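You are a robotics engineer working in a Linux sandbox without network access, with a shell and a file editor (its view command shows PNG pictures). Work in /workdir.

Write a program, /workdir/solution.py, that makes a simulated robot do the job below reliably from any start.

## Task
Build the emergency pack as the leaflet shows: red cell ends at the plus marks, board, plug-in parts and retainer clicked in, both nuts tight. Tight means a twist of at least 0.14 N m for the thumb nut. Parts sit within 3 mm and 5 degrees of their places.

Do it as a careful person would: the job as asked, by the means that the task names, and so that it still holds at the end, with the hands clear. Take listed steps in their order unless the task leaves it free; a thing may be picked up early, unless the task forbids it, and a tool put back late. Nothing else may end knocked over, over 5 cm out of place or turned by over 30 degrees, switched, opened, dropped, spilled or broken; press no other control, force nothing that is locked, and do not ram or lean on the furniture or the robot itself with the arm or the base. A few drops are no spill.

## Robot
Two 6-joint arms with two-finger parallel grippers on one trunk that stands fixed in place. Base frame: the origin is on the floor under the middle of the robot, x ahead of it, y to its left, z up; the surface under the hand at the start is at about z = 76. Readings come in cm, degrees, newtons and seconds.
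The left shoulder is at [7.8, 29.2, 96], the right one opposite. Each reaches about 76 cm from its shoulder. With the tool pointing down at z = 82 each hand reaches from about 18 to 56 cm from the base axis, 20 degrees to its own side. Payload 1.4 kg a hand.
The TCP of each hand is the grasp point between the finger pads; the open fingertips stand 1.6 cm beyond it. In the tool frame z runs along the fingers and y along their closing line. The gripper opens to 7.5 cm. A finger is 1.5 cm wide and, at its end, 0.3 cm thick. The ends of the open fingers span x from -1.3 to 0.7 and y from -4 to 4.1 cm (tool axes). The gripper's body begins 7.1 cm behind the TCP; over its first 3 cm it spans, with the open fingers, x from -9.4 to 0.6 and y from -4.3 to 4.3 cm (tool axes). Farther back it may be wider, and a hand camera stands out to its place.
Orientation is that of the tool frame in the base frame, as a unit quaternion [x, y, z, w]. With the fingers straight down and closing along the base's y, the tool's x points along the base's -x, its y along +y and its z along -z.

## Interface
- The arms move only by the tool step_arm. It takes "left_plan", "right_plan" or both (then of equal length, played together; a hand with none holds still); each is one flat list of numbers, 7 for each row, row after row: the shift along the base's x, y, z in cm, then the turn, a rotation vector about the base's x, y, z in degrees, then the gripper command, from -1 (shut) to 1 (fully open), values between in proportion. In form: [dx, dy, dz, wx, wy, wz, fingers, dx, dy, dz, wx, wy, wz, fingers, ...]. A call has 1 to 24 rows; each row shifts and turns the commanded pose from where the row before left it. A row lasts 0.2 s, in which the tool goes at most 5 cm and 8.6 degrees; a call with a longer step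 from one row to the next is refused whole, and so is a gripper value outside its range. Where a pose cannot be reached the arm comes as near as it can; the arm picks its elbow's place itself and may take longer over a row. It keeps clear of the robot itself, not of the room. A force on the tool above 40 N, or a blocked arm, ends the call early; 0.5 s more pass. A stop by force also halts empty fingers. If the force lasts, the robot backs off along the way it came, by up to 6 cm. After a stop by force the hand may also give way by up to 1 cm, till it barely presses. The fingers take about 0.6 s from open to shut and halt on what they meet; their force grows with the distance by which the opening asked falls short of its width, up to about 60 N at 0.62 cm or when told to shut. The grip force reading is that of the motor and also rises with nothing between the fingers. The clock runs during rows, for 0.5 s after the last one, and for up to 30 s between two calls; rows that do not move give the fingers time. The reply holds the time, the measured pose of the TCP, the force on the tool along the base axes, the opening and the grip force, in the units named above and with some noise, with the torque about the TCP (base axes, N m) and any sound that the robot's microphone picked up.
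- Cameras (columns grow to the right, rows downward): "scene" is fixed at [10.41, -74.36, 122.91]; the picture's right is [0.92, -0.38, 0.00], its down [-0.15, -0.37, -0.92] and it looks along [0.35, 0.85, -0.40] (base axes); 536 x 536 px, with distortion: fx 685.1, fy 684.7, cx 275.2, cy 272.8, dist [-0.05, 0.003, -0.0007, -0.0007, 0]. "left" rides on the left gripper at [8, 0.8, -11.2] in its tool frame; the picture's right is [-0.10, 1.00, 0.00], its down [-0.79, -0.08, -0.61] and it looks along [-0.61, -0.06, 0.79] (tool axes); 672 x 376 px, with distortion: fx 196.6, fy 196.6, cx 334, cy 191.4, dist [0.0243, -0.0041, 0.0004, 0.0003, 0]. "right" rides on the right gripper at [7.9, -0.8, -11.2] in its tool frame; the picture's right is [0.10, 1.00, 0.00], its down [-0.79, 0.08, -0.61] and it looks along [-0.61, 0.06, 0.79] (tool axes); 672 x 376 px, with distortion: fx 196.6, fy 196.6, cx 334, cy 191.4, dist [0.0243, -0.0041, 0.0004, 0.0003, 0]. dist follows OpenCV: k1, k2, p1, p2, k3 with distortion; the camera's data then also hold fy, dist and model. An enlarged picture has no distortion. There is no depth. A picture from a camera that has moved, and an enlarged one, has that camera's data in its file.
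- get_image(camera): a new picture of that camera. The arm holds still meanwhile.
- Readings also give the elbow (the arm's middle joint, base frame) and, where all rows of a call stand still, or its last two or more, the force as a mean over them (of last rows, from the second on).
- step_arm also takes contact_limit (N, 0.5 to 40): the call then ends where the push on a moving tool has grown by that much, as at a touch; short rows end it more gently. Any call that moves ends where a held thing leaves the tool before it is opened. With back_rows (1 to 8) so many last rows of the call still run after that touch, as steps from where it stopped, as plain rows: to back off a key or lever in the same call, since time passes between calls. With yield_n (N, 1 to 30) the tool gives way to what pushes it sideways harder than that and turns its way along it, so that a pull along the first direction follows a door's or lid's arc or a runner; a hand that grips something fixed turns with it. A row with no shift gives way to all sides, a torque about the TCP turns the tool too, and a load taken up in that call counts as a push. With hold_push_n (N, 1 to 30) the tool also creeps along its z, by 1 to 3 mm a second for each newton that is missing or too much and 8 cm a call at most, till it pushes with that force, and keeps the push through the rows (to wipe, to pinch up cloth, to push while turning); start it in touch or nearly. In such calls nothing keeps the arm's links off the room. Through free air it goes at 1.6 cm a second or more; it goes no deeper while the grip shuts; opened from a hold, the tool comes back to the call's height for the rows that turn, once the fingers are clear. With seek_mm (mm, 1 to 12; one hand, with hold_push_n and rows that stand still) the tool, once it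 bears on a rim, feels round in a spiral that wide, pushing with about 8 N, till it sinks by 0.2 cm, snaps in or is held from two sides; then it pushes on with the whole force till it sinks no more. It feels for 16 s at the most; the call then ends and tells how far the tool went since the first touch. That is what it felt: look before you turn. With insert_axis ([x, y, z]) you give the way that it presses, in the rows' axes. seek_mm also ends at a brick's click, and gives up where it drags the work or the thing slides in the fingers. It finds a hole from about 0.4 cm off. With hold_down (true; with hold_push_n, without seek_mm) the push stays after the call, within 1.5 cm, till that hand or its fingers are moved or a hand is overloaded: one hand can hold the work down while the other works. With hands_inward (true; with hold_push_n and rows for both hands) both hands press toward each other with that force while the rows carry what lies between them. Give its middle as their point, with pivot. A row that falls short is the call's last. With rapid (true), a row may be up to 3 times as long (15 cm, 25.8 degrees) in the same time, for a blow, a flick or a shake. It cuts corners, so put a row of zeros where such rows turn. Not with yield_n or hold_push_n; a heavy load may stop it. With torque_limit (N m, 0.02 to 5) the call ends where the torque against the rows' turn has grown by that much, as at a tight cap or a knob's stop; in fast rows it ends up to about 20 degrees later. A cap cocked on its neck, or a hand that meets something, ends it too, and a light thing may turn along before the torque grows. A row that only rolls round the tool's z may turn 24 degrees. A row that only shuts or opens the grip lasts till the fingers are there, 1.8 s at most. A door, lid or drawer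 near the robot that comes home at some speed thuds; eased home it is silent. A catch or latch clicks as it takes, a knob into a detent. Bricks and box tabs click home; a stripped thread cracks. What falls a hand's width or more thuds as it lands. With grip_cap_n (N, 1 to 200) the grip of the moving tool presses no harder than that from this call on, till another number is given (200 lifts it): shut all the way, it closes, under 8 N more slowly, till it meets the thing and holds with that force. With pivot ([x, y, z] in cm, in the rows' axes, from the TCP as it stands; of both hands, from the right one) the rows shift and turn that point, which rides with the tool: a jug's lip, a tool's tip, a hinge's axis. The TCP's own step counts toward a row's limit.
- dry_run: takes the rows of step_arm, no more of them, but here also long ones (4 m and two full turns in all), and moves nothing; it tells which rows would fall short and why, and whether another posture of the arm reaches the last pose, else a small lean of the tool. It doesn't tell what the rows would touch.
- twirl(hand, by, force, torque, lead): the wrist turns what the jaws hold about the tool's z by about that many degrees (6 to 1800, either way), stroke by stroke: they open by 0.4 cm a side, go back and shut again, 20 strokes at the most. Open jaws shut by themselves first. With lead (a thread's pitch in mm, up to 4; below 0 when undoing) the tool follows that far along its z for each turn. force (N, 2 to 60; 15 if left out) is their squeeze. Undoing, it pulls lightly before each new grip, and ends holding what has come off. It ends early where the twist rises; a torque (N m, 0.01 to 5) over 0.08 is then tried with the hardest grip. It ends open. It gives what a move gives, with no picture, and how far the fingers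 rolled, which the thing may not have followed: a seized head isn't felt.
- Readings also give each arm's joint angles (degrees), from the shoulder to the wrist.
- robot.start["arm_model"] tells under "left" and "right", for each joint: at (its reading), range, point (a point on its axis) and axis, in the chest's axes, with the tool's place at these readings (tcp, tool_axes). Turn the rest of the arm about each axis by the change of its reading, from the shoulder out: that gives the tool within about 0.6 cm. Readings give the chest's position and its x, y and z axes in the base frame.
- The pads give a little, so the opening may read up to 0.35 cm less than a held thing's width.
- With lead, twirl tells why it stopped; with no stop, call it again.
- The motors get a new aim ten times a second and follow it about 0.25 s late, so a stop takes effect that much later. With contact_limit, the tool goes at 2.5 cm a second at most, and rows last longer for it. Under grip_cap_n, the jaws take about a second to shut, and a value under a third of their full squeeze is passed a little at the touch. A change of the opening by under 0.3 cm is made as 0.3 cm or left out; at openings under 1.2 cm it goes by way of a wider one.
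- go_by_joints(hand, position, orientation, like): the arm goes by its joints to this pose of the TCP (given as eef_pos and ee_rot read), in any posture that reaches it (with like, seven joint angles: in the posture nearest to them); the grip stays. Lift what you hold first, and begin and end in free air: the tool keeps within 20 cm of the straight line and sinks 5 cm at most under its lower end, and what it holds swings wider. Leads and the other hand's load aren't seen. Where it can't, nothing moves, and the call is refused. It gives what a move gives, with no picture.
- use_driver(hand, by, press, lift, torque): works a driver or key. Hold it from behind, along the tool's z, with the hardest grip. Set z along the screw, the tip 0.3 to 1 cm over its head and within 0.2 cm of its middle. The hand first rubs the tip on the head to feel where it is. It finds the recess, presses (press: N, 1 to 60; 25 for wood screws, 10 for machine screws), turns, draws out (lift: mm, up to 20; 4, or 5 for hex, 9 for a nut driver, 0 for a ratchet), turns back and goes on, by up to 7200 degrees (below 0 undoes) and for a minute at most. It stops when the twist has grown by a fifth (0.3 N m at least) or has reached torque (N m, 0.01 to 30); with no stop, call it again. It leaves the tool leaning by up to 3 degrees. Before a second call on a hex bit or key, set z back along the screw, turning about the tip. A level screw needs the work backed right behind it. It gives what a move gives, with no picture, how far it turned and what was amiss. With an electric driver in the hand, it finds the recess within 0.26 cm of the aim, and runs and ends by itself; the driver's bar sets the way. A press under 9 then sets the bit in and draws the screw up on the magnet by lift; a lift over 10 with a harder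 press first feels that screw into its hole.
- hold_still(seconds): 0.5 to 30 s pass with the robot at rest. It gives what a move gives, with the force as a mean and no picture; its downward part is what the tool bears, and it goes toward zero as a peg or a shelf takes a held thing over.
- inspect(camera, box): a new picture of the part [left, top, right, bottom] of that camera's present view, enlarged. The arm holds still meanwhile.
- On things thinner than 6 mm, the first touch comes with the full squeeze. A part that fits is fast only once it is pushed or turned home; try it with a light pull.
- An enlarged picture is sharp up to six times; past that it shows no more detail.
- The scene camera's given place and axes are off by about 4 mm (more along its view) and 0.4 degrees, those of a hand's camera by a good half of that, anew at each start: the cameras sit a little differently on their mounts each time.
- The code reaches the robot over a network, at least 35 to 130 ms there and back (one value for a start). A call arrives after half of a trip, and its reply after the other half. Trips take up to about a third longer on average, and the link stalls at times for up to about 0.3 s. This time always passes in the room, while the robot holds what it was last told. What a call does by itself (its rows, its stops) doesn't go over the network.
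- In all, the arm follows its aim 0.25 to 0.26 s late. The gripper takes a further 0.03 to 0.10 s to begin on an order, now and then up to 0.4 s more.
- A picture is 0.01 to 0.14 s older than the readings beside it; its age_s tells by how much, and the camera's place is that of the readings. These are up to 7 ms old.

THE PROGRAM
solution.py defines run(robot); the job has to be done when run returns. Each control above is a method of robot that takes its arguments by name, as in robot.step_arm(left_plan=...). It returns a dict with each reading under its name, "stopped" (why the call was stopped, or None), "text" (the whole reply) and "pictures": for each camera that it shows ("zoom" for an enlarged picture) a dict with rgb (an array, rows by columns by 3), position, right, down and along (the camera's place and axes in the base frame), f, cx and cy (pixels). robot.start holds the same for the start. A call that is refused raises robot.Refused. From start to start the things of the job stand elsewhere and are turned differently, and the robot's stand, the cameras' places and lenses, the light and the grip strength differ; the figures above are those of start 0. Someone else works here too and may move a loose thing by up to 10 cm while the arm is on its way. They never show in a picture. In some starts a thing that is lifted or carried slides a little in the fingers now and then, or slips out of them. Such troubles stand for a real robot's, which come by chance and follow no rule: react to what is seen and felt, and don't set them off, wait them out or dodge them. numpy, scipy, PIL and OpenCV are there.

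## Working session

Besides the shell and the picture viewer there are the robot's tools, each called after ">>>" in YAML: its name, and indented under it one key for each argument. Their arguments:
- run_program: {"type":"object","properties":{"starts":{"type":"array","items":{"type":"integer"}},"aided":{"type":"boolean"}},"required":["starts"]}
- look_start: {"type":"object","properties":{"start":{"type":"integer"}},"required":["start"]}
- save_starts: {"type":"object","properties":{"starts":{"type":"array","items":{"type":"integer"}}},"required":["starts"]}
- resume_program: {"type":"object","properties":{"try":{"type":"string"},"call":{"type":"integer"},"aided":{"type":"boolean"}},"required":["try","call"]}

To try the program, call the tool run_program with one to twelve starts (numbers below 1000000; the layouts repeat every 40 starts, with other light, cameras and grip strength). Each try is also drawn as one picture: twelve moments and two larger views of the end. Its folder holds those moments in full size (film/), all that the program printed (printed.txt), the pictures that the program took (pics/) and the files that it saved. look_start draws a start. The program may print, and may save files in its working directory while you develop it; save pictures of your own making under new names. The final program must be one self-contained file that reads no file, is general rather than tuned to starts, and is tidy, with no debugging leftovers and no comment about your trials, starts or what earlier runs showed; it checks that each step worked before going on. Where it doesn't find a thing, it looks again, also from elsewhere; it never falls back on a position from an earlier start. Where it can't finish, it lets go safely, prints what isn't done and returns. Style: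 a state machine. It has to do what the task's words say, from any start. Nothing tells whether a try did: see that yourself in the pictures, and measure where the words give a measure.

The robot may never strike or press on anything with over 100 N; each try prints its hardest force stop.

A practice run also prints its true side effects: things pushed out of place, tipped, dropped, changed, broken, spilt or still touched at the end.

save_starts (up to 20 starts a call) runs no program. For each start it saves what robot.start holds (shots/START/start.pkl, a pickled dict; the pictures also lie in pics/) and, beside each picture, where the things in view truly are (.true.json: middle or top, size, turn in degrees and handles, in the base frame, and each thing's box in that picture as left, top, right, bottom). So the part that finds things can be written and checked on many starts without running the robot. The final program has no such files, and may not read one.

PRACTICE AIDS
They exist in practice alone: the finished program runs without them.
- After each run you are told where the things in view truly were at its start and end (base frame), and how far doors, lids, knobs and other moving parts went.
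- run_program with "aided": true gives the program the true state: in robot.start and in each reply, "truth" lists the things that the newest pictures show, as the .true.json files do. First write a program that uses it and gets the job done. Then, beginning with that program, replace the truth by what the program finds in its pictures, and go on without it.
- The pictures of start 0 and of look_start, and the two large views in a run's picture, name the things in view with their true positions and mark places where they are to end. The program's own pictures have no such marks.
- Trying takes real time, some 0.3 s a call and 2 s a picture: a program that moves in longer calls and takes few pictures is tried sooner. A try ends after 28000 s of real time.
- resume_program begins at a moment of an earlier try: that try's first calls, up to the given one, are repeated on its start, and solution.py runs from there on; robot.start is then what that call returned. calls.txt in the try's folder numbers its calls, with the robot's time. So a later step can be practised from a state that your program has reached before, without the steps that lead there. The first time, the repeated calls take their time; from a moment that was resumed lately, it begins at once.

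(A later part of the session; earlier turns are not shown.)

```bash
cd /workdir && cat src/e_arm.py src/f_parts.py
```

```text
# -------------------------------------------------------------------- arms

class Trouble(Exception):
    """A step did not work out."""


class OutOfSight(Trouble):
    """No hand's camera can be brought to show a place."""


PLAY = np.array([0.1, 0.0, 0.0, 0.0, 0.08, 0.0])
FULL_OPENING = 7.5


class Kinematics:
    """What lies between an arm's readings and its true pose."""

    # Six each: the joints' offsets, their sag under load, the camera's seat, and the arm's (shift, tilt, reach).
    USUAL = np.array([0, 0, 0, 0, 0, 0, 0, 0.03, 0.08, 0.7, 0.3, 0, 0, 0, 0, 0, 0, 0, 0, 0, 0, 0, -0.4, 0.3])
    SPREAD = np.array([1, 1.5, 1.5, 2.5, 2.5, 4, 1e-3, 0.06, 0.12, 0.35, 0.7, 1e-3,
                       0.02, 0.04, 0.08, 0.2, 0.2, 0.2, 0.5, 0.4, 0.3, 0.4, 0.6, 0.25])

    def __init__(self, side):
        self.side, self.seat, self.errors = side, camera_mount(side), self.USUAL.copy()

    @property
    def mount(self):
        return nudge(self.seat, self.errors[12:18])

    def outward(self, q):
        return rz(SIDE[self.side] * q[0])[:, 0]

    def base(self, q):
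        """How the whole arm is displaced in a posture."""
        at = pose(arm_base(self.side))
        return nudge(at, np.append(self.errors[18:23], 0)) @ shifted(inv(at), self.errors[23] * self.outward(q))

    def drift(self, q, play):
        return self.errors[:6] + self.errors[6:12] * gravity_torques(self.side, q) - play

    def tool(self, q, play):
        return self.base(q) @ forward(self.side, q + self.drift(q, play))

    def reading(self, T, play):
        """The joint readings at which the tool truly has pose T."""
        q = inverse(self.side, shifted(T, 0.1 * (arm_base(self.side) - T[:3, 3])))
        for _ in range(3):
            q = inverse(self.side, inv(self.base(q)) @ T) - self.drift(q, play)
        return q


class Arm:
    """One arm with its hand and camera. Poses given to it and by it are true ones."""

    def __init__(self, robot, side):
        self.robot, self.side = robot, side
        self.kinematics = Kinematics(side)
        self.q, self.play = None, np.zeros(6)
        self.note(robot.start)
        self.grip = self.opening
        self.load = None         # the thing in the hand
        self.table_colour = None
        self.clicks = 0          # how many it has heard
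        lens = robot.start["pictures"][side]
        self.focus, self.image_centre = float(lens["f"]), np.array([lens["cx"], lens["cy"]], float)
        self.image_size = np.array(lens["rgb"].shape[1::-1], float)

    def note(self, reply):
        self.read = pose(reply[self.side + "_eef_pos"], Rotation.from_quat(reply[self.side + "_ee_rot"]).as_matrix())
        q, coarse = inverse(self.side, self.read), np.delete(reply[self.side + "_joint angles"], 2)
        q = q if np.abs(q - coarse).max() < 1 else coarse
        if self.q is not None:
            self.play = np.clip(self.play + q - self.q, -PLAY, PLAY)
        self.q = q
        self.opening = reply[self.side + "_opening"]
        self.force = np.array(reply.get(self.side + "_mean force", reply[self.side + "_force"]))
        return reply

    @property
    def pose(self):
        return self.kinematics.tool(self.q, self.play)

    @property
    def camera(self):
        return self.pose @ self.kinematics.mount

    @property
    def command(self):
        return float(np.clip(2 * self.grip / FULL_OPENING - 1, -1, 1))

    def reading_for(self, T):
        q = self.kinematics.reading(T, self.play)
        if np.isnan(q).any():
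            raise Trouble("a pose lies out of reach")
        change = q - self.q
        return q + np.where(np.abs(change) > 0.3 * PLAY, np.sign(change) * PLAY - self.play, 0)

    def rows(self, rows, **options):
        """Play rows of shift and turn with the present grip, till they end or are stopped."""
        for first in range(0, len(rows), 24):
            plan = [float(v) for row in rows[first:first + 24] for v in (*row, self.command)]
            reply = self.note(self.robot.step_arm(**{self.side + "_plan": plan}, **options))
            self.clicks += any(sound in reply["text"] for sound in ("heard: snap", "heard: click"))
            if reply["stopped"]:
                raise Trouble(f"the {self.side} arm was {reply['stopped']}")

    def way(self, angles, step=4.0, turn=8.0):
        """The poses, at most `step` and `turn` apart, on the way through these joint readings."""
        poses, q = [self.read], self.q
        for goal in angles:
            probes = [forward(self.side, q + (goal - q) * f) for f in np.linspace(0, 1, 9)]
            lengths = np.linalg.norm([gap(a, b) for a, b in zip(probes, probes[1:])], axis=2)
            count = max(1, math.ceil(8 * (lengths / [step, turn]).max()))
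            poses += [forward(self.side, q + (goal - q) * k / count) for k in range(1, count + 1)]
            q = goal
        return poses

    def can_follow(self, poses):
        """Whether the robot expects to get through these poses."""
        poses = [poses[k] for k in np.linspace(0, len(poses) - 1, min(len(poses), 25)).round().astype(int)]
        plan = [float(v) for a, b in zip(poses, poses[1:]) for v in (*np.concatenate(gap(a, b)), self.command)]
        try:
            reply = self.robot.dry_run(**{self.side + "_plan": plan})
        except self.robot.Refused:
            return False
        return not any("fall short" in key for key in reply)

    def follow(self, poses, **options):
        self.rows([np.concatenate(gap(a, b)) for a, b in zip(poses, poses[1:])], **options)

    def line(self, T, step=1.5, turn=6.0, **options):
        """Go straight to a pose."""
        shift, twist = gap(self.read, forward(self.side, self.reading_for(T)))
        count = max(1, math.ceil(np.linalg.norm(shift) / step), math.ceil(np.linalg.norm(twist) / turn))
        self.rows([np.append(shift, twist) / count] * count, **options)

    def shift(self, by):
        self.rows([np.append(by, np.zeros(3))])

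    def settle(self, T, within=0.05, tries=5):
        """Go straight to a pose and take up what the soft joints leave over."""
        for _ in range(tries):
            shift, twist = gap(self.pose, T)
            if np.linalg.norm(shift) > 0.4 or np.linalg.norm(twist) > 8 * within:
                self.line(T)
            elif np.linalg.norm(shift * [1, 1, 0.3]) > within:
                self.shift(0.6 * shift)

    def descend(self, T, step=0.25, force=4.0):
        """Go down to a pose step by step; tells whether something stopped the hand with this force."""
        free, lag, push = self.force[2], 0.0, 0.0
        while self.pose[2, 3] > T[2, 3] + 0.06 and not (lag > 0.2 and push > force or lag > 4):
            left = T[:3, 3] - self.pose[:3, 3]
            move = np.append(0.5 * left[:2] * (push < 3), max(left[2], -step))
            self.shift(move)
            lag += self.pose[2, 3] - T[2, 3] + left[2] - move[2]
            push = self.force[2] - free
        stopped = lag > 0.2 and push > force or lag > 4
        give = max(lag, 0.2) / max(push, 4)
        for _ in range(4):
            if self.force[2] - free > 3 and lag > 0.15:
                self.shift(Z * give * (self.force[2] - free - 1))
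        return stopped

    def fingers(self, opening, **options):
        self.grip = opening
        self.rows([np.zeros(6)], **options)

    def rest(self, seconds=0.5):
        return self.note(self.robot.hold_still(seconds=seconds))

    def picture(self, box):
        """An enlarged picture of a part of the hand camera's view."""
        reply = self.robot.inspect(camera=self.side, box=[int(round(v)) for v in box])
        view = View(reply["pictures"]["zoom"], self.camera)
        view.posture, view.table, view.own_screens = (self.side, self.q, self.play), self.table_colour, 2
        tool = inv(self.kinematics.mount)
        view.screens = [(fingers_shape(self.opening), tool, 0.08), (GRIPPER_BODY, tool, 0.2)]
        return view

    def look(self, points, margin=0.5, most=6.0):
        """A picture, enlarged as far as it still shows these points."""
        seen = apply(inv(self.camera), np.reshape(points, (-1, 3)))
        depth = np.maximum(seen[:, 2:], 3.0)
        pixels, pad = seen[:, :2] / depth * self.focus + self.image_centre, margin / depth * self.focus
        low, high = np.clip([(pixels - pad).min(0), (pixels + pad).max(0)], 0, self.image_size)
        size = self.image_size * np.clip(((high - low) / self.image_size).max(), 1 / most, 1)
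        corner = np.clip((low + high - size) / 2, 0, self.image_size - size)
        return self.picture([*corner, *(corner + size)])


# ------------------------------------------------------------------- parts

def finger_points():
    """Points on the rims of both fingers: x, z, side, share of the spare opening, and thickness."""
    points = []
    for z in (1.6, 1.35, 1.1, 0.8, 0.5, 0.2, -0.2, -0.6, -1.1, -1.6, -2.2, -2.9, -3.6, -4.3, -5.0, -5.8):
        back, front, _, outer = (np.interp(-z, -FINGER[:, 0], FINGER[:, k]) for k in range(1, 5))
        back = min(back, np.interp(-z, [-1.6, 5.8], [0.0, -9.5]))
        for x in np.linspace(back, front, 4 if z == 1.6 else 2):
            points += [(x, z, side, share, share * outer) for side in (-1, 1) for share in (0, 0.5, 1)]
    return np.array(points).T


FINGER_POINTS = finger_points()
BODY_POINTS = np.vstack([grid([-9.4, 0.6], np.linspace(-4.3, 4.3, 6), [-7.1, -10.1, -14]),
                         grid(np.linspace(-7.9, -0.9, 5), [-4.3, 4.3], [-7.1]),
                         grid([-8.5, -0.5], [-4, 0, 4], [-18, -22]), grid([3, 5.5], [-1, 1], [-12]),
                         grid([-1.3, 1.3], [-2.1, 0, 2.1], [-2.2, 0.6]) @ ry(37.7) + [7.95, 0, -11.22]])


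def place_fingers(widths, spare):
    """Finger points in the tool frame, as they sweep from `widths` to `spare` more on each side."""
    x, z, side, share, thickness = FINGER_POINTS
    y = side * (np.asarray(widths, float)[..., None] / 2 + share * spare + thickness)
    return np.stack(np.broadcast_arrays(x, y, z), -1)


def carried(poses, points):
    """Points given in the frames of an array of poses."""
    return points @ poses[:, :3, :3].transpose(0, 2, 1) + poses[:, None, :3, 3]


class Kind:
    """What a sort of thing is like: how it can lie, its symmetry and where it can be pinched."""

    def __init__(self, name, rests, others=(), turns=(0,), spin=None, pinches=()):
        self.name, self.shape = name, SHAPES[name]
        self.rests = list(rests)                      # rotations in which it may be put down
        self.lies = self.rests + list(others)         # and in which it may be found
        self.turns = [pose(rotation=rz(a)) for a in turns]
        self.spin = spin                              # of a round thing: its axis, and one across it
        self.pinches = pinches                        # point, closing axis, width, depths, cost
        self.corners = self.shape.corners()
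        low, high = self.corners.min(0), self.corners.max(0)
        self.centre, self.radius = (low + high) / 2, float(np.linalg.norm(high - low) / 2)
        self.hull = grid(*[np.linspace(a, b, 2 + int((b - a) / 1.5)) for a, b in zip(low, high)])
        self._grasps = None

    def shaped(self, shape):
        """This kind with another shape, as it has with parts fitted."""
        if shape is self.shape:
            return self
        kind = copy.copy(self)
        kind.shape = shape
        return kind

    def lying(self, rotation, place, floor=TABLE_Z):
        """Its pose when it lies so turned, with its middle over `place`."""
        middle = rotation @ self.centre
        return pose([place[0] - middle[0], place[1] - middle[1], floor - (self.corners @ rotation[2]).min()], rotation)

    def turn_between(self, A, B):
        """The angle between two poses, leaving out turns that make no difference."""
        if self.name in ("cell", "nut"):
            return angle_between(A[:3, :3] @ self.spin[0], B[:3, :3] @ self.spin[0])
        return min(np.linalg.norm(gap(A, B @ turn)[1]) for turn in self.turns)

    def squared(self, T, across=None):
        """The pose of a round thing, spun till its cross axis is level or lies along `across`."""
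        if self.spin is None:
            return T
        axis, cross = (T[:3, :3] @ v for v in self.spin)
        if across is None and abs(axis[2]) > 0.8:
            return T
        wanted = np.cross(axis, Z) if across is None else across
        angle = math.degrees(math.atan2(np.cross(cross, wanted) @ axis, cross @ wanted))
        angle = angle if across is None else wrap(2 * angle) / 2
        return T @ pose(rotation=rot(self.spin[0] * angle))

    def grasps(self):
        """Tool poses in the thing's frame, with their widths and costs."""
        if self._grasps is None:
            found = []
            for point, axis, width, depths, cost in self.pinches:
                first = unit(np.cross(axis, Z)) if abs(axis[2]) < 0.9 else X
                for angle, sign, depth in itertools.product(range(0, 360, 5), (-1, 1), depths):
                    z, y = rot(axis * angle) @ first, sign * axis
                    if self.rests[1:] or self.lies[1:] or self.spin or z[2] < -0.55:
                        R = np.column_stack([np.cross(y, z), y, z])
                        tip = [0.0 if self.name == "nut" else 0.085, 0.0, 1.6 - depth]
                        found.append((pose(point - R @ tip, R), width, cost + max(depths) - depth))
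            poses, widths, costs = (np.array(column) for column in zip(*found))
            hand = np.concatenate([place_fingers(widths + 0.26, 0.3),
                                   np.broadcast_to(BODY_POINTS, (len(poses),) + BODY_POINTS.shape)], 1)
            free = np.array([self.shape.depth_inside(p).max() < -0.08 for p in carried(poses, hand)])
            self._grasps = poses[free], widths[free], costs[free]
        return self._grasps


def all_kinds():
    level, on_head = np.eye(3), rx(180)
    wide, narrow = [ry(90), ry(-90)], [rx(90), rx(-90)]
    around = [rz(a) @ X for a in range(0, 180, 30)]
    kinds = [Kind("rest", [level], turns=(0, 180)), Kind("block", [level])]
    for name, (_, half_x, half_y) in PLUGS.items():
        if name == "button":
            pinches = [((0, 0, z), axis, 1.1, depths, cost) for axis in (X, Y)
                       for z, depths, cost in ((2.0, (0.0, 0.2, 0.35), 0.0), (2.7, (0.3,), 0.2))]
            pinches.append(((0, 0, 1.7), Z, 3.4, (0.0, 0.3), 1.5))
            kinds.append(Kind(name, [level] + wide, [on_head], range(0, 360, 90), (Z, Y), pinches))
        else:
            pinches = [((0, 0, 1.35), Y, 2 * half_y + 0.4, (0.0, 0.15, 0.3), 0.0),
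                       ((0, 0, 1.35), X, 2 * half_x + 0.4, (0.0, 0.3), 0.0), ((0, 0, 1.0), Z, 2.0, (0.0, 0.3), 1.0)]
            kinds.append(Kind(name, [level] + wide, [narrow[0], on_head], (0, 180), None, pinches))
    pinches = [((0, 0, 2.5), X, 3.6, (0.0, 0.15, 0.3), 0.0), ((0, 0, 2.5), Y, 1.04, (0.3,), 0.0),
               ((0, 0, 0.85), X, 3.2, (0.0, 0.35), 0.5), ((0, 0, 2.29), Z, 1.22, (0.3,), 1.5)]
    kinds.append(Kind("retainer", [level] + narrow, [on_head], (0, 180), None, pinches))
    pinches = [((0, 0, 0), X, 2 * CELL_RADIUS, (0.3,), 0.0), ((0, 0, 0), Y, 5.0, (0.15, 0.4), 1.0)]
    kinds.append(Kind("cell", [level], [], (0,), (Y, X), pinches))
    pinches = [((0, 0, 0.8), axis, 2.16, (0.2, 0.5), 0.0) for axis in around] + [((0, 0, 0.65), Z, 1.3, (0.4,), 1.0)]
    kinds.append(Kind("nut", [level], [wide[0]], range(0, 360, 30), (Z, Y), pinches))
    pinches = [((-0.8, 0, 1.5), axis, 2.2, (0.1, 0.4, 0.8), 0.0) for axis in (X, Y)]
    kinds.append(Kind("board", [level], pinches=pinches))
    pinches = [((x, 0, 1.5), Y, 5.8, (0.3, 0.9), 0.15 * abs(x)) for x in range(-8, 9, 4)]
    kinds.append(Kind("cover", [level], pinches=pinches))
    pinches = [((x, 0, 0.7), Y, 5.8, (0.1, 0.5), 0.1 * abs(x)) for x in range(-8, 9, 4)]
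    pinches += [((k * POST_X, 0, 2.8), axis, 1.1, (0.5,), 2.0) for k in (-1, 1) for axis in around]
    kinds.append(Kind("case", [level], pinches=pinches))
    return {kind.name: kind for kind in kinds}


KINDS = all_kinds()
FIXTURES = ("rest", "block")


class Thing:
    """A thing on the bench. A part has a seat: its pose, when fitted, in the frame of its host."""

    def __init__(self, name, kind, host=None, seat=None):
        self.name, self.kind = name, KINDS[kind]
        self.host, self.seat = host, seat
        self.seen = None         # its pose when last seen loose; None while it is lost
        self.last = None         # where it was when it got lost
        self.missing = False     # whether the search for it was given up
        self.fitted = False
        self.in_hand = None      # its pose in the tool frame while it is held
        self.gripped = None      # and that pose as it followed from the grip

    @property
    def pose(self):
        return self.seen if not self.fitted else None if self.host.pose is None else self.home

    def lose(self, place=None):
        """Note that it is not where it was thought to be; a fitted part is lost with its host."""
        if self.fitted:
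            return self.host.lose()
        self.last = self.middle if place is None else place
        self.seen = self.in_hand = None

    def move(self, T):
        """Note a new pose; a fitted part takes its host along."""
        if self.fitted:
            self.host.move(T @ inv(self.seat))
        else:
            self.seen = T

    @property
    def middle(self):
        return apply(self.pose, self.kind.centre)

    @property
    def home(self):
        return self.host.pose @ self.seat


def all_things():
    """The case, its parts in the leaflet's order, and the fixtures."""
    case = Thing("case", "case")
    board = Thing("board", "board", case, pose([BOARD_X, 0, BOARD_Z]))
    things = [case, board] + [Thing(name, name, board, pose([x, 0, 0.3])) for name, (x, _, _) in PLUGS.items()]
    things += [Thing(f"cell {k + 1}", "cell", case, pose([x, 0, 0.4 + CELL_RADIUS])) for k, x in enumerate(CELL_XS)]
    things += [Thing("retainer", "retainer", case, pose([CELL_BAY_X, 0, 0.2])),
               Thing("cover", "cover", case, pose([0, 0, 1.3]))]
    things += [Thing(f"nut {k + 1}", "nut", case, pose([x, 0, 3.9])) for k, x in enumerate((POST_X, -POST_X))]
    return {thing.name: thing for thing in things + [Thing("rest", "rest"), Thing("block", "block")]}
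```

```bash
cd /workdir && cat src/g_planning.py src/h_calibration.py
```

```text
# ---------------------------------------------------------------- planning

CHART_LOW, CHART_CELLS, CHART_STEP = np.array([0.0, -75.0]), (1000, 1500), 0.1
TRUNK_X, TRUNK_Y = 15.0, 45.0
NEVER = 1e6
TRANSFER_COST = 3.0


def chart_cells(points):
    cells = ((points[..., :2] - CHART_LOW) / CHART_STEP + 0.5).astype(np.int32)
    return np.clip(cells[..., 0], 0, CHART_CELLS[0] - 1), np.clip(cells[..., 1], 0, CHART_CELLS[1] - 1)


def paint(chart, points, value):
    """Fill the outline of some points on a chart of the table."""
    fill(chart, (points[:, 1::-1] - CHART_LOW[::-1]) / CHART_STEP, value)


class Ground:
    """The heights of all that stands on the table, and the free room between."""

    def __init__(self, solids, table, reserved=None):
        self.heights = np.full(CHART_CELLS, TABLE_Z, np.float32)
        for corners in sorted(solids, key=lambda c: c[:, 2].max()):
            paint(self.heights, corners, corners[:, 2].max())
        paint(self.heights, rectangle(0, TRUNK_X, -TRUNK_Y, TRUNK_Y, 0), 130.0)
        self.near, self.wide = (cv2.dilate(self.heights, np.ones((k, k), np.uint8)) for k in (7, 21))
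        free = ((self.heights <= TABLE_Z) & table).astype(np.uint8)
        if reserved is not None:
            paint(free, reserved, 0)
        self.room = cv2.distanceTransform(free, cv2.DIST_L2, 5) * CHART_STEP

    @staticmethod
    def above(chart, points):
        """The least height of each set of points over a chart."""
        return (points[..., 2] - chart[chart_cells(points)]).min(-1)

    def hand_cost(self, tools, widths, spare=0.22):
        """What speaks against each of these tool poses for a grip: NEVER where the hand would touch."""
        costs = np.zeros(len(tools))
        for first in range(0, len(tools), 4000):
            part = slice(first, first + 4000)
            T = tools[part].astype(np.float32)
            body = carried(T, BODY_POINTS.astype(np.float32))
            over = self.above(self.wide, body)
            tight = self.above(self.heights, carried(T, place_fingers(widths[part], spare + 0.05).astype(np.float32)))
            loose = self.above(self.near, carried(T, place_fingers(widths[part], spare + 0.3).astype(np.float32)))
            costs[part] = (NEVER * ((tight < 0.07) | (over < 0.4)) + 1.5 * (loose < 0.07) + np.maximum(1.2 - over, 0)
                           + 0.3 * np.maximum(21 - np.minimum(body[..., 0].min(1), T[:, 0, 3] - 2), 0))
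        return costs


def reach_cost(arm, ground, tools):
    """What speaks against each of these tool poses for an arm: NEVER where it can't get there and back up."""
    raised = tools.copy()
    raised[:, 2, 3] += 2.5
    room = np.full(len(tools), 99.0)
    for T in (raised, tools):
        q = inverse(arm.side, T) - arm.kinematics.errors[:6]
        room = np.minimum(room, np.nan_to_num(np.minimum(q - JOINT_LOW, JOINT_HIGH - q).min(-1), nan=-99.0))
    azimuth, pitch = np.radians(np.nan_to_num([SIDE[arm.side] * q[:, 0], q[:, 1:4].sum(1)]))
    axis = np.column_stack([np.cos(pitch) * np.cos(azimuth), np.cos(pitch) * np.sin(azimuth), -np.sin(pitch)])
    motor = carried(tools, -WRIST_TO_TCP[None]) - axis[:, None] * np.array([[0], [4.5], [9]]) - 4 * Z
    return NEVER * ((room < 2.5) | (ground.above(ground.wide, motor) < 0.5)) + (np.maximum(16 - room, 0) / 10) ** 2


def grip_costs(arms, ground, tools, widths, most_lean=57.0):
    """The cost of each tool pose for each arm."""
    lean = np.degrees(np.arccos(np.clip(-tools[:, 2, 2], -1, 1)))
    costs = np.full((len(arms), len(tools)), NEVER)
    tried = np.flatnonzero((lean < most_lean) & (np.abs(tools[:, 2, 1]) < 0.45))
    reach = np.array([reach_cost(arm, ground, tools[tried]) for arm in arms])
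    reached = reach.min(0) < NEVER
    tried = tried[reached]
    costs[:, tried] = (reach[:, reached] + ground.hand_cost(tools[tried], widths[tried])
                       + 1.5 * (lean[tried] / most_lean) ** 4 + 0.01 * lean[tried] + 4 * np.abs(tools[tried, 2, 1]))
    return costs


def radius_cost(side, places, best=38.0):
    radius = np.linalg.norm(places[..., :2] - arm_base(side)[:2], axis=-1)
    return (np.maximum(radius - best, 0) / 5) ** 2 + (np.maximum(28 - radius, 0) / 4) ** 2


def free_places(thing, ground):
    """Poses in which a thing could be put down, for either arm or for both, and their costs."""
    kind, spots = thing.kind, grid(np.arange(22, 62, 2.0), np.arange(-56, 57, 2.0))
    left, right = (radius_cost(side, spots) for side in SIDE)
    detour = 0.02 * np.linalg.norm(spots - thing.middle[:2], axis=1) + 0.4 * np.maximum(27 - spots[:, 0], 0)
    poses, costs = [], []
    for rest, yaw in itertools.product(kind.rests, range(0, 360, 30)):
        R = rz(yaw) @ rest
        room = ground.room[chart_cells(spots[:, None] + ((kind.hull - kind.centre) @ R.T)[:, :2])].min(1)
        cost = NEVER * (room < 1.2) + 0.25 * np.maximum(7 - room, 0) + np.maximum(2.5 - room, 0) + detour
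        chosen = set()
        for reach in (left, right, 0.5 * (left + right)):
            best = (cost + reach).argmin()
            chosen |= {best, (cost + reach + NEVER * (np.linalg.norm(spots - spots[best], axis=1) < 9)).argmin()}
        poses += [kind.lying(R, spots[k]) for k in chosen if cost[k] < NEVER]
        costs += [0.5 * cost[k] for k in chosen if cost[k] < NEVER]
    return np.array(poses).reshape(-1, 4, 4), np.array(costs)


WORK_SPOTS = np.array([[x, 0, 0] for x in (-POST_X, CELL_XS[0], CELL_XS[2], -1.4, 2.2, 6.4, 10.4, POST_X)])
WORK_RADIUS = 47.5


def work_cost(poses):
    """How awkward it is to work on the case at each of these poses; NEVER where a seat is out of reach."""
    spots = carried(poses, WORK_SPOTS)
    radius = np.min([np.linalg.norm(spots[..., :2] - arm_base(side)[:2], axis=-1) for side in SIDE], 0)
    cost = np.min([radius_cost(side, spots, 40.0) for side in SIDE], 0) + 0.4 * np.maximum(28 - spots[..., 0], 0)
    return 2 * cost.mean(1) + NEVER * (radius.max(1) > WORK_RADIUS)


def find_workplace(case, ground, movable):
    """The best pose for the case on this ground, if need be in the place of some movable things."""
    spots, best = grid(np.arange(24, 54, 1.5), np.arange(-45, 46, 1.5), [TABLE_Z]), (NEVER, None)
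    outline = case.kind.hull[case.kind.hull[:, 2] == 0]
    for yaw in range(0, 360, 10):
        poses = np.tile(pose(rotation=rz(yaw)), (len(spots), 1, 1))
        poses[:, :3, 3] = spots
        room = ground.room[chart_cells(carried(poses, outline))].min(1)
        cost = work_cost(poses) + NEVER * (room < 1.2) + 0.3 * np.maximum(4 - room, 0)
        cost += 0.03 * np.linalg.norm(spots - case.pose[:3, 3], axis=1) + abs(wrap(yaw - heading(case.pose[:, 0]))) / 40
        for thing in movable:
            room = distance_from_case(poses, thing)
            cost += 2 * TRANSFER_COST * (room < CASE_ROOM + 0.5) + 0.3 * np.clip(5 - room, 0, 3)
        best = min(best, (cost.min(), poses[cost.argmin()]), key=lambda item: item[0])
    return best[1]


CASE_ROOM = 1.7


def distance_from_case(poses, thing):
    """How far a thing lies from the case at each of these poses."""
    points = (apply(thing.pose, thing.kind.hull) - poses[:, None, :3, 3]) @ poses[:, :3, :2]
    return np.linalg.norm(np.maximum(np.abs(points) - KINDS["case"].corners.max(0)[:2], 0), axis=2).min(1)


class Plan:
    """The cheapest way to bring a thing to one of its goals, if need be by putting it down in between."""

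    def __init__(self, thing, arms, ground, goals, goal_lean):
        self.thing, self.arms, self.ground = thing, arms, ground
        self.grasps, self.widths, self.grasp_costs = thing.kind.grasps()
        self.places, self.place_costs = free_places(thing, ground)
        self.goal_lean = goal_lean
        if goals is None:
            self.values, self.goals = self.place_costs, np.empty((0, 4, 4))
            self.to_go = (self.costs(self.places) + self.values[:, None, None]).min(0, initial=NEVER)
            return
        self.goals = np.array(goals)
        self.to_go = self.costs(self.goals, goal_lean).min(0)
        between = self.costs(self.places)
        for _ in range(3):
            again = (between + self.to_go + self.grasp_costs).min((1, 2), initial=NEVER)
            self.values = again + self.place_costs + TRANSFER_COST
            self.to_go = np.minimum(self.to_go, (between + self.values[:, None, None]).min(0, initial=NEVER))

    def costs(self, places, most_lean=57.0):
        """Costs by place, arm and grasp."""
        tools = (places[:, None] @ self.grasps).reshape(-1, 4, 4)
        costs = grip_costs(self.arms, self.ground, tools, np.tile(self.widths, len(places)), most_lean)
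        return costs.reshape(len(self.arms), len(places), len(self.grasps)).transpose(1, 0, 2)

    def picks(self):
        """Ways to pick the thing up where it lies, best first: cost, arm, tool pose and width."""
        here = self.thing.kind.squared(self.thing.pose)
        costs = self.costs(here[None])[0] + self.grasp_costs + self.to_go
        order = zip(*np.unravel_index(np.argsort(costs, axis=None), costs.shape))
        return [(costs[a, k], self.arms[a], here @ self.grasps[k], self.widths[k])
                for a, k in order if costs[a, k] < NEVER]

    def destinations(self, arm):
        """Where to take the thing as it sits in this hand, best first: cost, pose, and whether it is a goal."""
        kind, held = self.thing.kind, self.thing.in_hand
        spun = inv(held) @ kind.squared(held, Y)
        found = []
        for places, values, lean, final in ((self.goals, 0.0, self.goal_lean + 5, True),
                                            (self.places @ inv(spun), self.values, 60.0, False)):
            tools = pose(0.12 * Z) @ places @ inv(held)
            costs = grip_costs([arm], self.ground, tools, np.full(len(tools), arm.opening), lean)[0] + values
            found += [(cost, place, final) for cost, place in zip(costs, places) if cost < NEVER]
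        return sorted(found, key=lambda item: item[0])


def hand_points(arm):
    """Points all over a hand and what it holds, in the tool frame."""
    points = [BODY_POINTS, place_fingers(max(arm.opening, arm.grip), 0)[::3]]
    if arm.load is not None:
        points.append(apply(arm.load.in_hand, arm.load.kind.hull))
    return np.vstack(points)


def raised_reading(arm, T, height):
    """Joint readings for a pose raised by `height`, or for the nearest that the arm can take."""
    inward = np.append(unit(arm_base(arm.side)[:2] - T[:2, 3]), 0)
    low = high = np.clip(np.nan_to_num(arm.kinematics.reading(T, arm.play)), JOINT_LOW + 1, JOINT_HIGH - 1)
    for back in np.arange(0, 20, 0.5):
        q = arm.kinematics.reading(shifted(T, height * Z + back * inward), arm.play)
        if not np.isnan(q).any() and q[2] > JOINT_LOW[2] + min(1 + height, 12):
            return np.clip(q, np.minimum(JOINT_LOW + 4, low), np.maximum(JOINT_HIGH - 4, high))
    raise Trouble("a pose lies out of reach")


def find_route(arm, ground, goal):
    """Joint readings that lead up, across and down to a tool pose, clear of all on the table."""
    points = hand_points(arm)
    start = arm.pose
    least = [max(1.2 - ground.above(ground.wide, apply(T, points)), 0) for T in (start, goal)]
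    for extra in (0, 1.5, 3, 5, 8, 11, 15):
        level = max(start[2, 3] + least[0], goal[2, 3] + least[1]) if extra > 3 else 0
        legs = []
        for T, need in zip((start, goal), least):
            height = min(max(need, level - T[2, 3]) + extra, 22.0)
            legs.append([raised_reading(arm, T, h) for h in np.linspace(0, height, 1 + math.ceil(height / 2.5))])
        first, last = legs[0][-1], legs[1][-1]
        for corner in ([], [np.append(first[0], last[1:])], [np.append(last[0], first[1:])]):
            stops = [first] + corner + [last]
            tools = np.array([arm.kinematics.tool(q, arm.play) for a, b in zip(stops, stops[1:])
                              for q in np.linspace(a, b, 3 + int(np.abs(b - a).max() / 1.5))])
            if ground.above(ground.wide, carried(tools, points)).min() > 1.0:
                yield legs[0][1:] + corner + legs[1][:0:-1] + [arm.reading_for(goal)]


# ------------------------------------------------------------- calibration

MARKS = {"cover": 0.7, "case": 0.58}         # and the share of their edges that has to show
SIGHT_NOISE = np.diag(np.square([0.03, 0.03, 0.03, 0.12, 0.08, 0.08]))


def find_seat(view, opening):
    """The pose of a hand's camera in its tool frame, from a picture of the fingers; None if they don't show."""
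    shape, screens = fingers_shape(opening), view.screens
    view.screens, tool = [], view.camera @ screens[0][1]
    _, start = search_edges(shape, [tool], view, 0.9, 5, 1, across_sight(view, tool[:3, 3]))[0]
    fit = fit_edges(shape, start, [view], [0.2] * 3 + [0.25] * 3, (10, 8, 5, 3), tool)
    view.screens = screens
    return inv(fit.pose) @ view.camera if fit.support > 0.7 else None


def rough_sightings(view):
    """The best fits of the case and the cover in a picture from an arm whose errors are not known yet."""
    found = {}
    for name, T in white_bars(view):
        starts = [T @ pose([0, aside, up]) for aside, up in ((0, 0), (0.6, 0), (-0.6, 0), (0, -1.2), (0, 1.2))]
        found.setdefault(name, []).extend(fit_edges(SHAPES[name], start, [view], [2, 2, 1.5, 2.5, 2.5, 4], (10, 6, 4, 3))
                                          for start in starts)
    return {name: max(fits, key=lambda fit: fit.support) for name, fits in found.items()}


class Calibration:
    """Finds both arms' errors from pictures of things that lie flat on the table."""

    def __init__(self, kinematics):
        self.kinematics = kinematics
        self.marks = {}          # name: pose
        self.sightings = {}      # (view, name): pose in the camera's frame, weights
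        self.covariance = None

    def camera(self, posture):
        side, q, play = posture
        return self.kinematics[side].tool(q, play) @ self.kinematics[side].mount

    def slopes(self, posture, name, T):
        """How the pose at which a mark appears changes, in its own axes, with all the unknowns."""
        side, q, play = posture
        kinematics = self.kinematics[side]
        points, axes, tool = arm_frames(side, q + kinematics.drift(q, play))
        camera, T = tool @ kinematics.mount, inv(kinematics.base(q)) @ T
        points = np.vstack([points, [camera[:3, 3]] * 3, [arm_base(side)] * 2])
        axes = np.vstack([axes, camera[:3, :3].T, X, Y])
        turns = np.hstack([np.radians(np.cross(axes, T[:3, 3] - points)) @ T[:3, :3], axes @ T[:3, :3]]).T
        shifts = np.vstack([T[:3, :3].T @ np.vstack([axes[6:], Z, kinematics.outward(q)]).T, np.zeros((3, 7))])
        J = np.zeros((6, 48 + 3 * len(self.marks)))
        first, mark = 24 * list(SIDE).index(side), 48 + 3 * list(self.marks).index(name)
        J[:, first:first + 24] = np.hstack([turns[:, :6], turns[:, :6] * gravity_torques(side, q), shifts[:, :3],
                                            turns[:, 6:9], shifts[:, 3:6], turns[:, 9:], shifts[:, 6:]])
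        J[[0, 1, 5], [mark, mark + 1, mark + 2]] = -1
        return J

    def add(self, view, name, fit):
        self.marks.setdefault(name, pose([*fit.pose[:2, 3], TABLE_Z], rz(heading(fit.pose[:, 0]))))
        weights = np.linalg.cholesky(np.linalg.inv(np.linalg.inv(fit.information) + SIGHT_NOISE)).T
        self.sightings[view, name] = inv(view.camera) @ fit.pose, weights

    def solve(self):
        """Fit the errors and the marks to the sightings; tells how far each sighting stays off, in sigmas."""
        stiffness = np.concatenate([Kinematics.SPREAD, Kinematics.SPREAD, np.full(3 * len(self.marks), 50.0)]) ** -2
        for tolerance in (300, 50, 15, 6, 4, 4):
            H = np.diag(stiffness)
            g = -stiffness * np.concatenate([self.kinematics[side].errors - Kinematics.USUAL for side in SIDE]
                                            + [np.zeros(3 * len(self.marks))])
            misses = {}
            for (view, name), (seen, weights) in self.sightings.items():
                T = self.camera(view.posture) @ seen
                off = inv(self.marks[name]) @ T
                J, error = weights @ self.slopes(view.posture, name, T), weights @ np.append(off[:3, 3], rotvec(off))
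                misses[view, name] = np.linalg.norm(error)
                trust = 1 / (1 + (misses[view, name] / tolerance) ** 2)
                H += trust * J.T @ J
                g -= trust * J.T @ error
            self.covariance = np.linalg.inv(H)
            step = self.covariance @ g
            for k, side in enumerate(SIDE):
                self.kinematics[side].errors = self.kinematics[side].errors + step[24 * k:24 * k + 24]
            for name, (x, y, turn) in zip(self.marks, step[48:].reshape(-1, 3)):
                self.marks[name] = self.marks[name] @ pose([x, y, 0], rz(turn))
        return misses

    def doubt(self, posture, name):
        """Covariance of the pose at which a mark will appear in this posture."""
        J = self.slopes(posture, name, self.marks[name])
        return J @ self.covariance @ J.T + SIGHT_NOISE

    def sight(self, view, name):
        """Look for a mark where it is expected, and keep the sighting if it is a good one."""
        view.camera = self.camera(view.posture)
        self.sightings.pop((view, name), None)
        shape, T = SHAPES[name], self.marks[name]
        if share_in_view(shape, T, view) < 0.7:
            return False
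        doubt = 4 * self.doubt(view.posture, name)
        reach = 1.5 * math.sqrt(doubt[0, 0] + doubt[1, 1]) + 0.1
        starts = search_edges(shape, [T], view, min(reach, 3.0), 3, 1)
        fit = max((fit_edges(shape, start, [view], doubt, (8, 5, 3), T) for start in [T] + [s for _, s in starts]),
                  key=lambda found: found.support)
        fit = fit_edges(shape, fit.pose, [view], [1, 1, 1, 4, 4, 4], (3, 3))
        if fit.support > MARKS[name]:
            self.add(view, name, fit)
        return fit.support > MARKS[name]


def share_in_view(shape, T, view):
    """How much of the span of a shape the picture shows, clear of the hand."""
    corners = shape.corners()
    points = apply(inv(view.camera) @ T, grid(*np.linspace(corners.min(0), corners.max(0), 4).T))
    return np.mean((points[:, 2] > 1) & view.within(view.pixels(points)) & ~view.screened(points))
```

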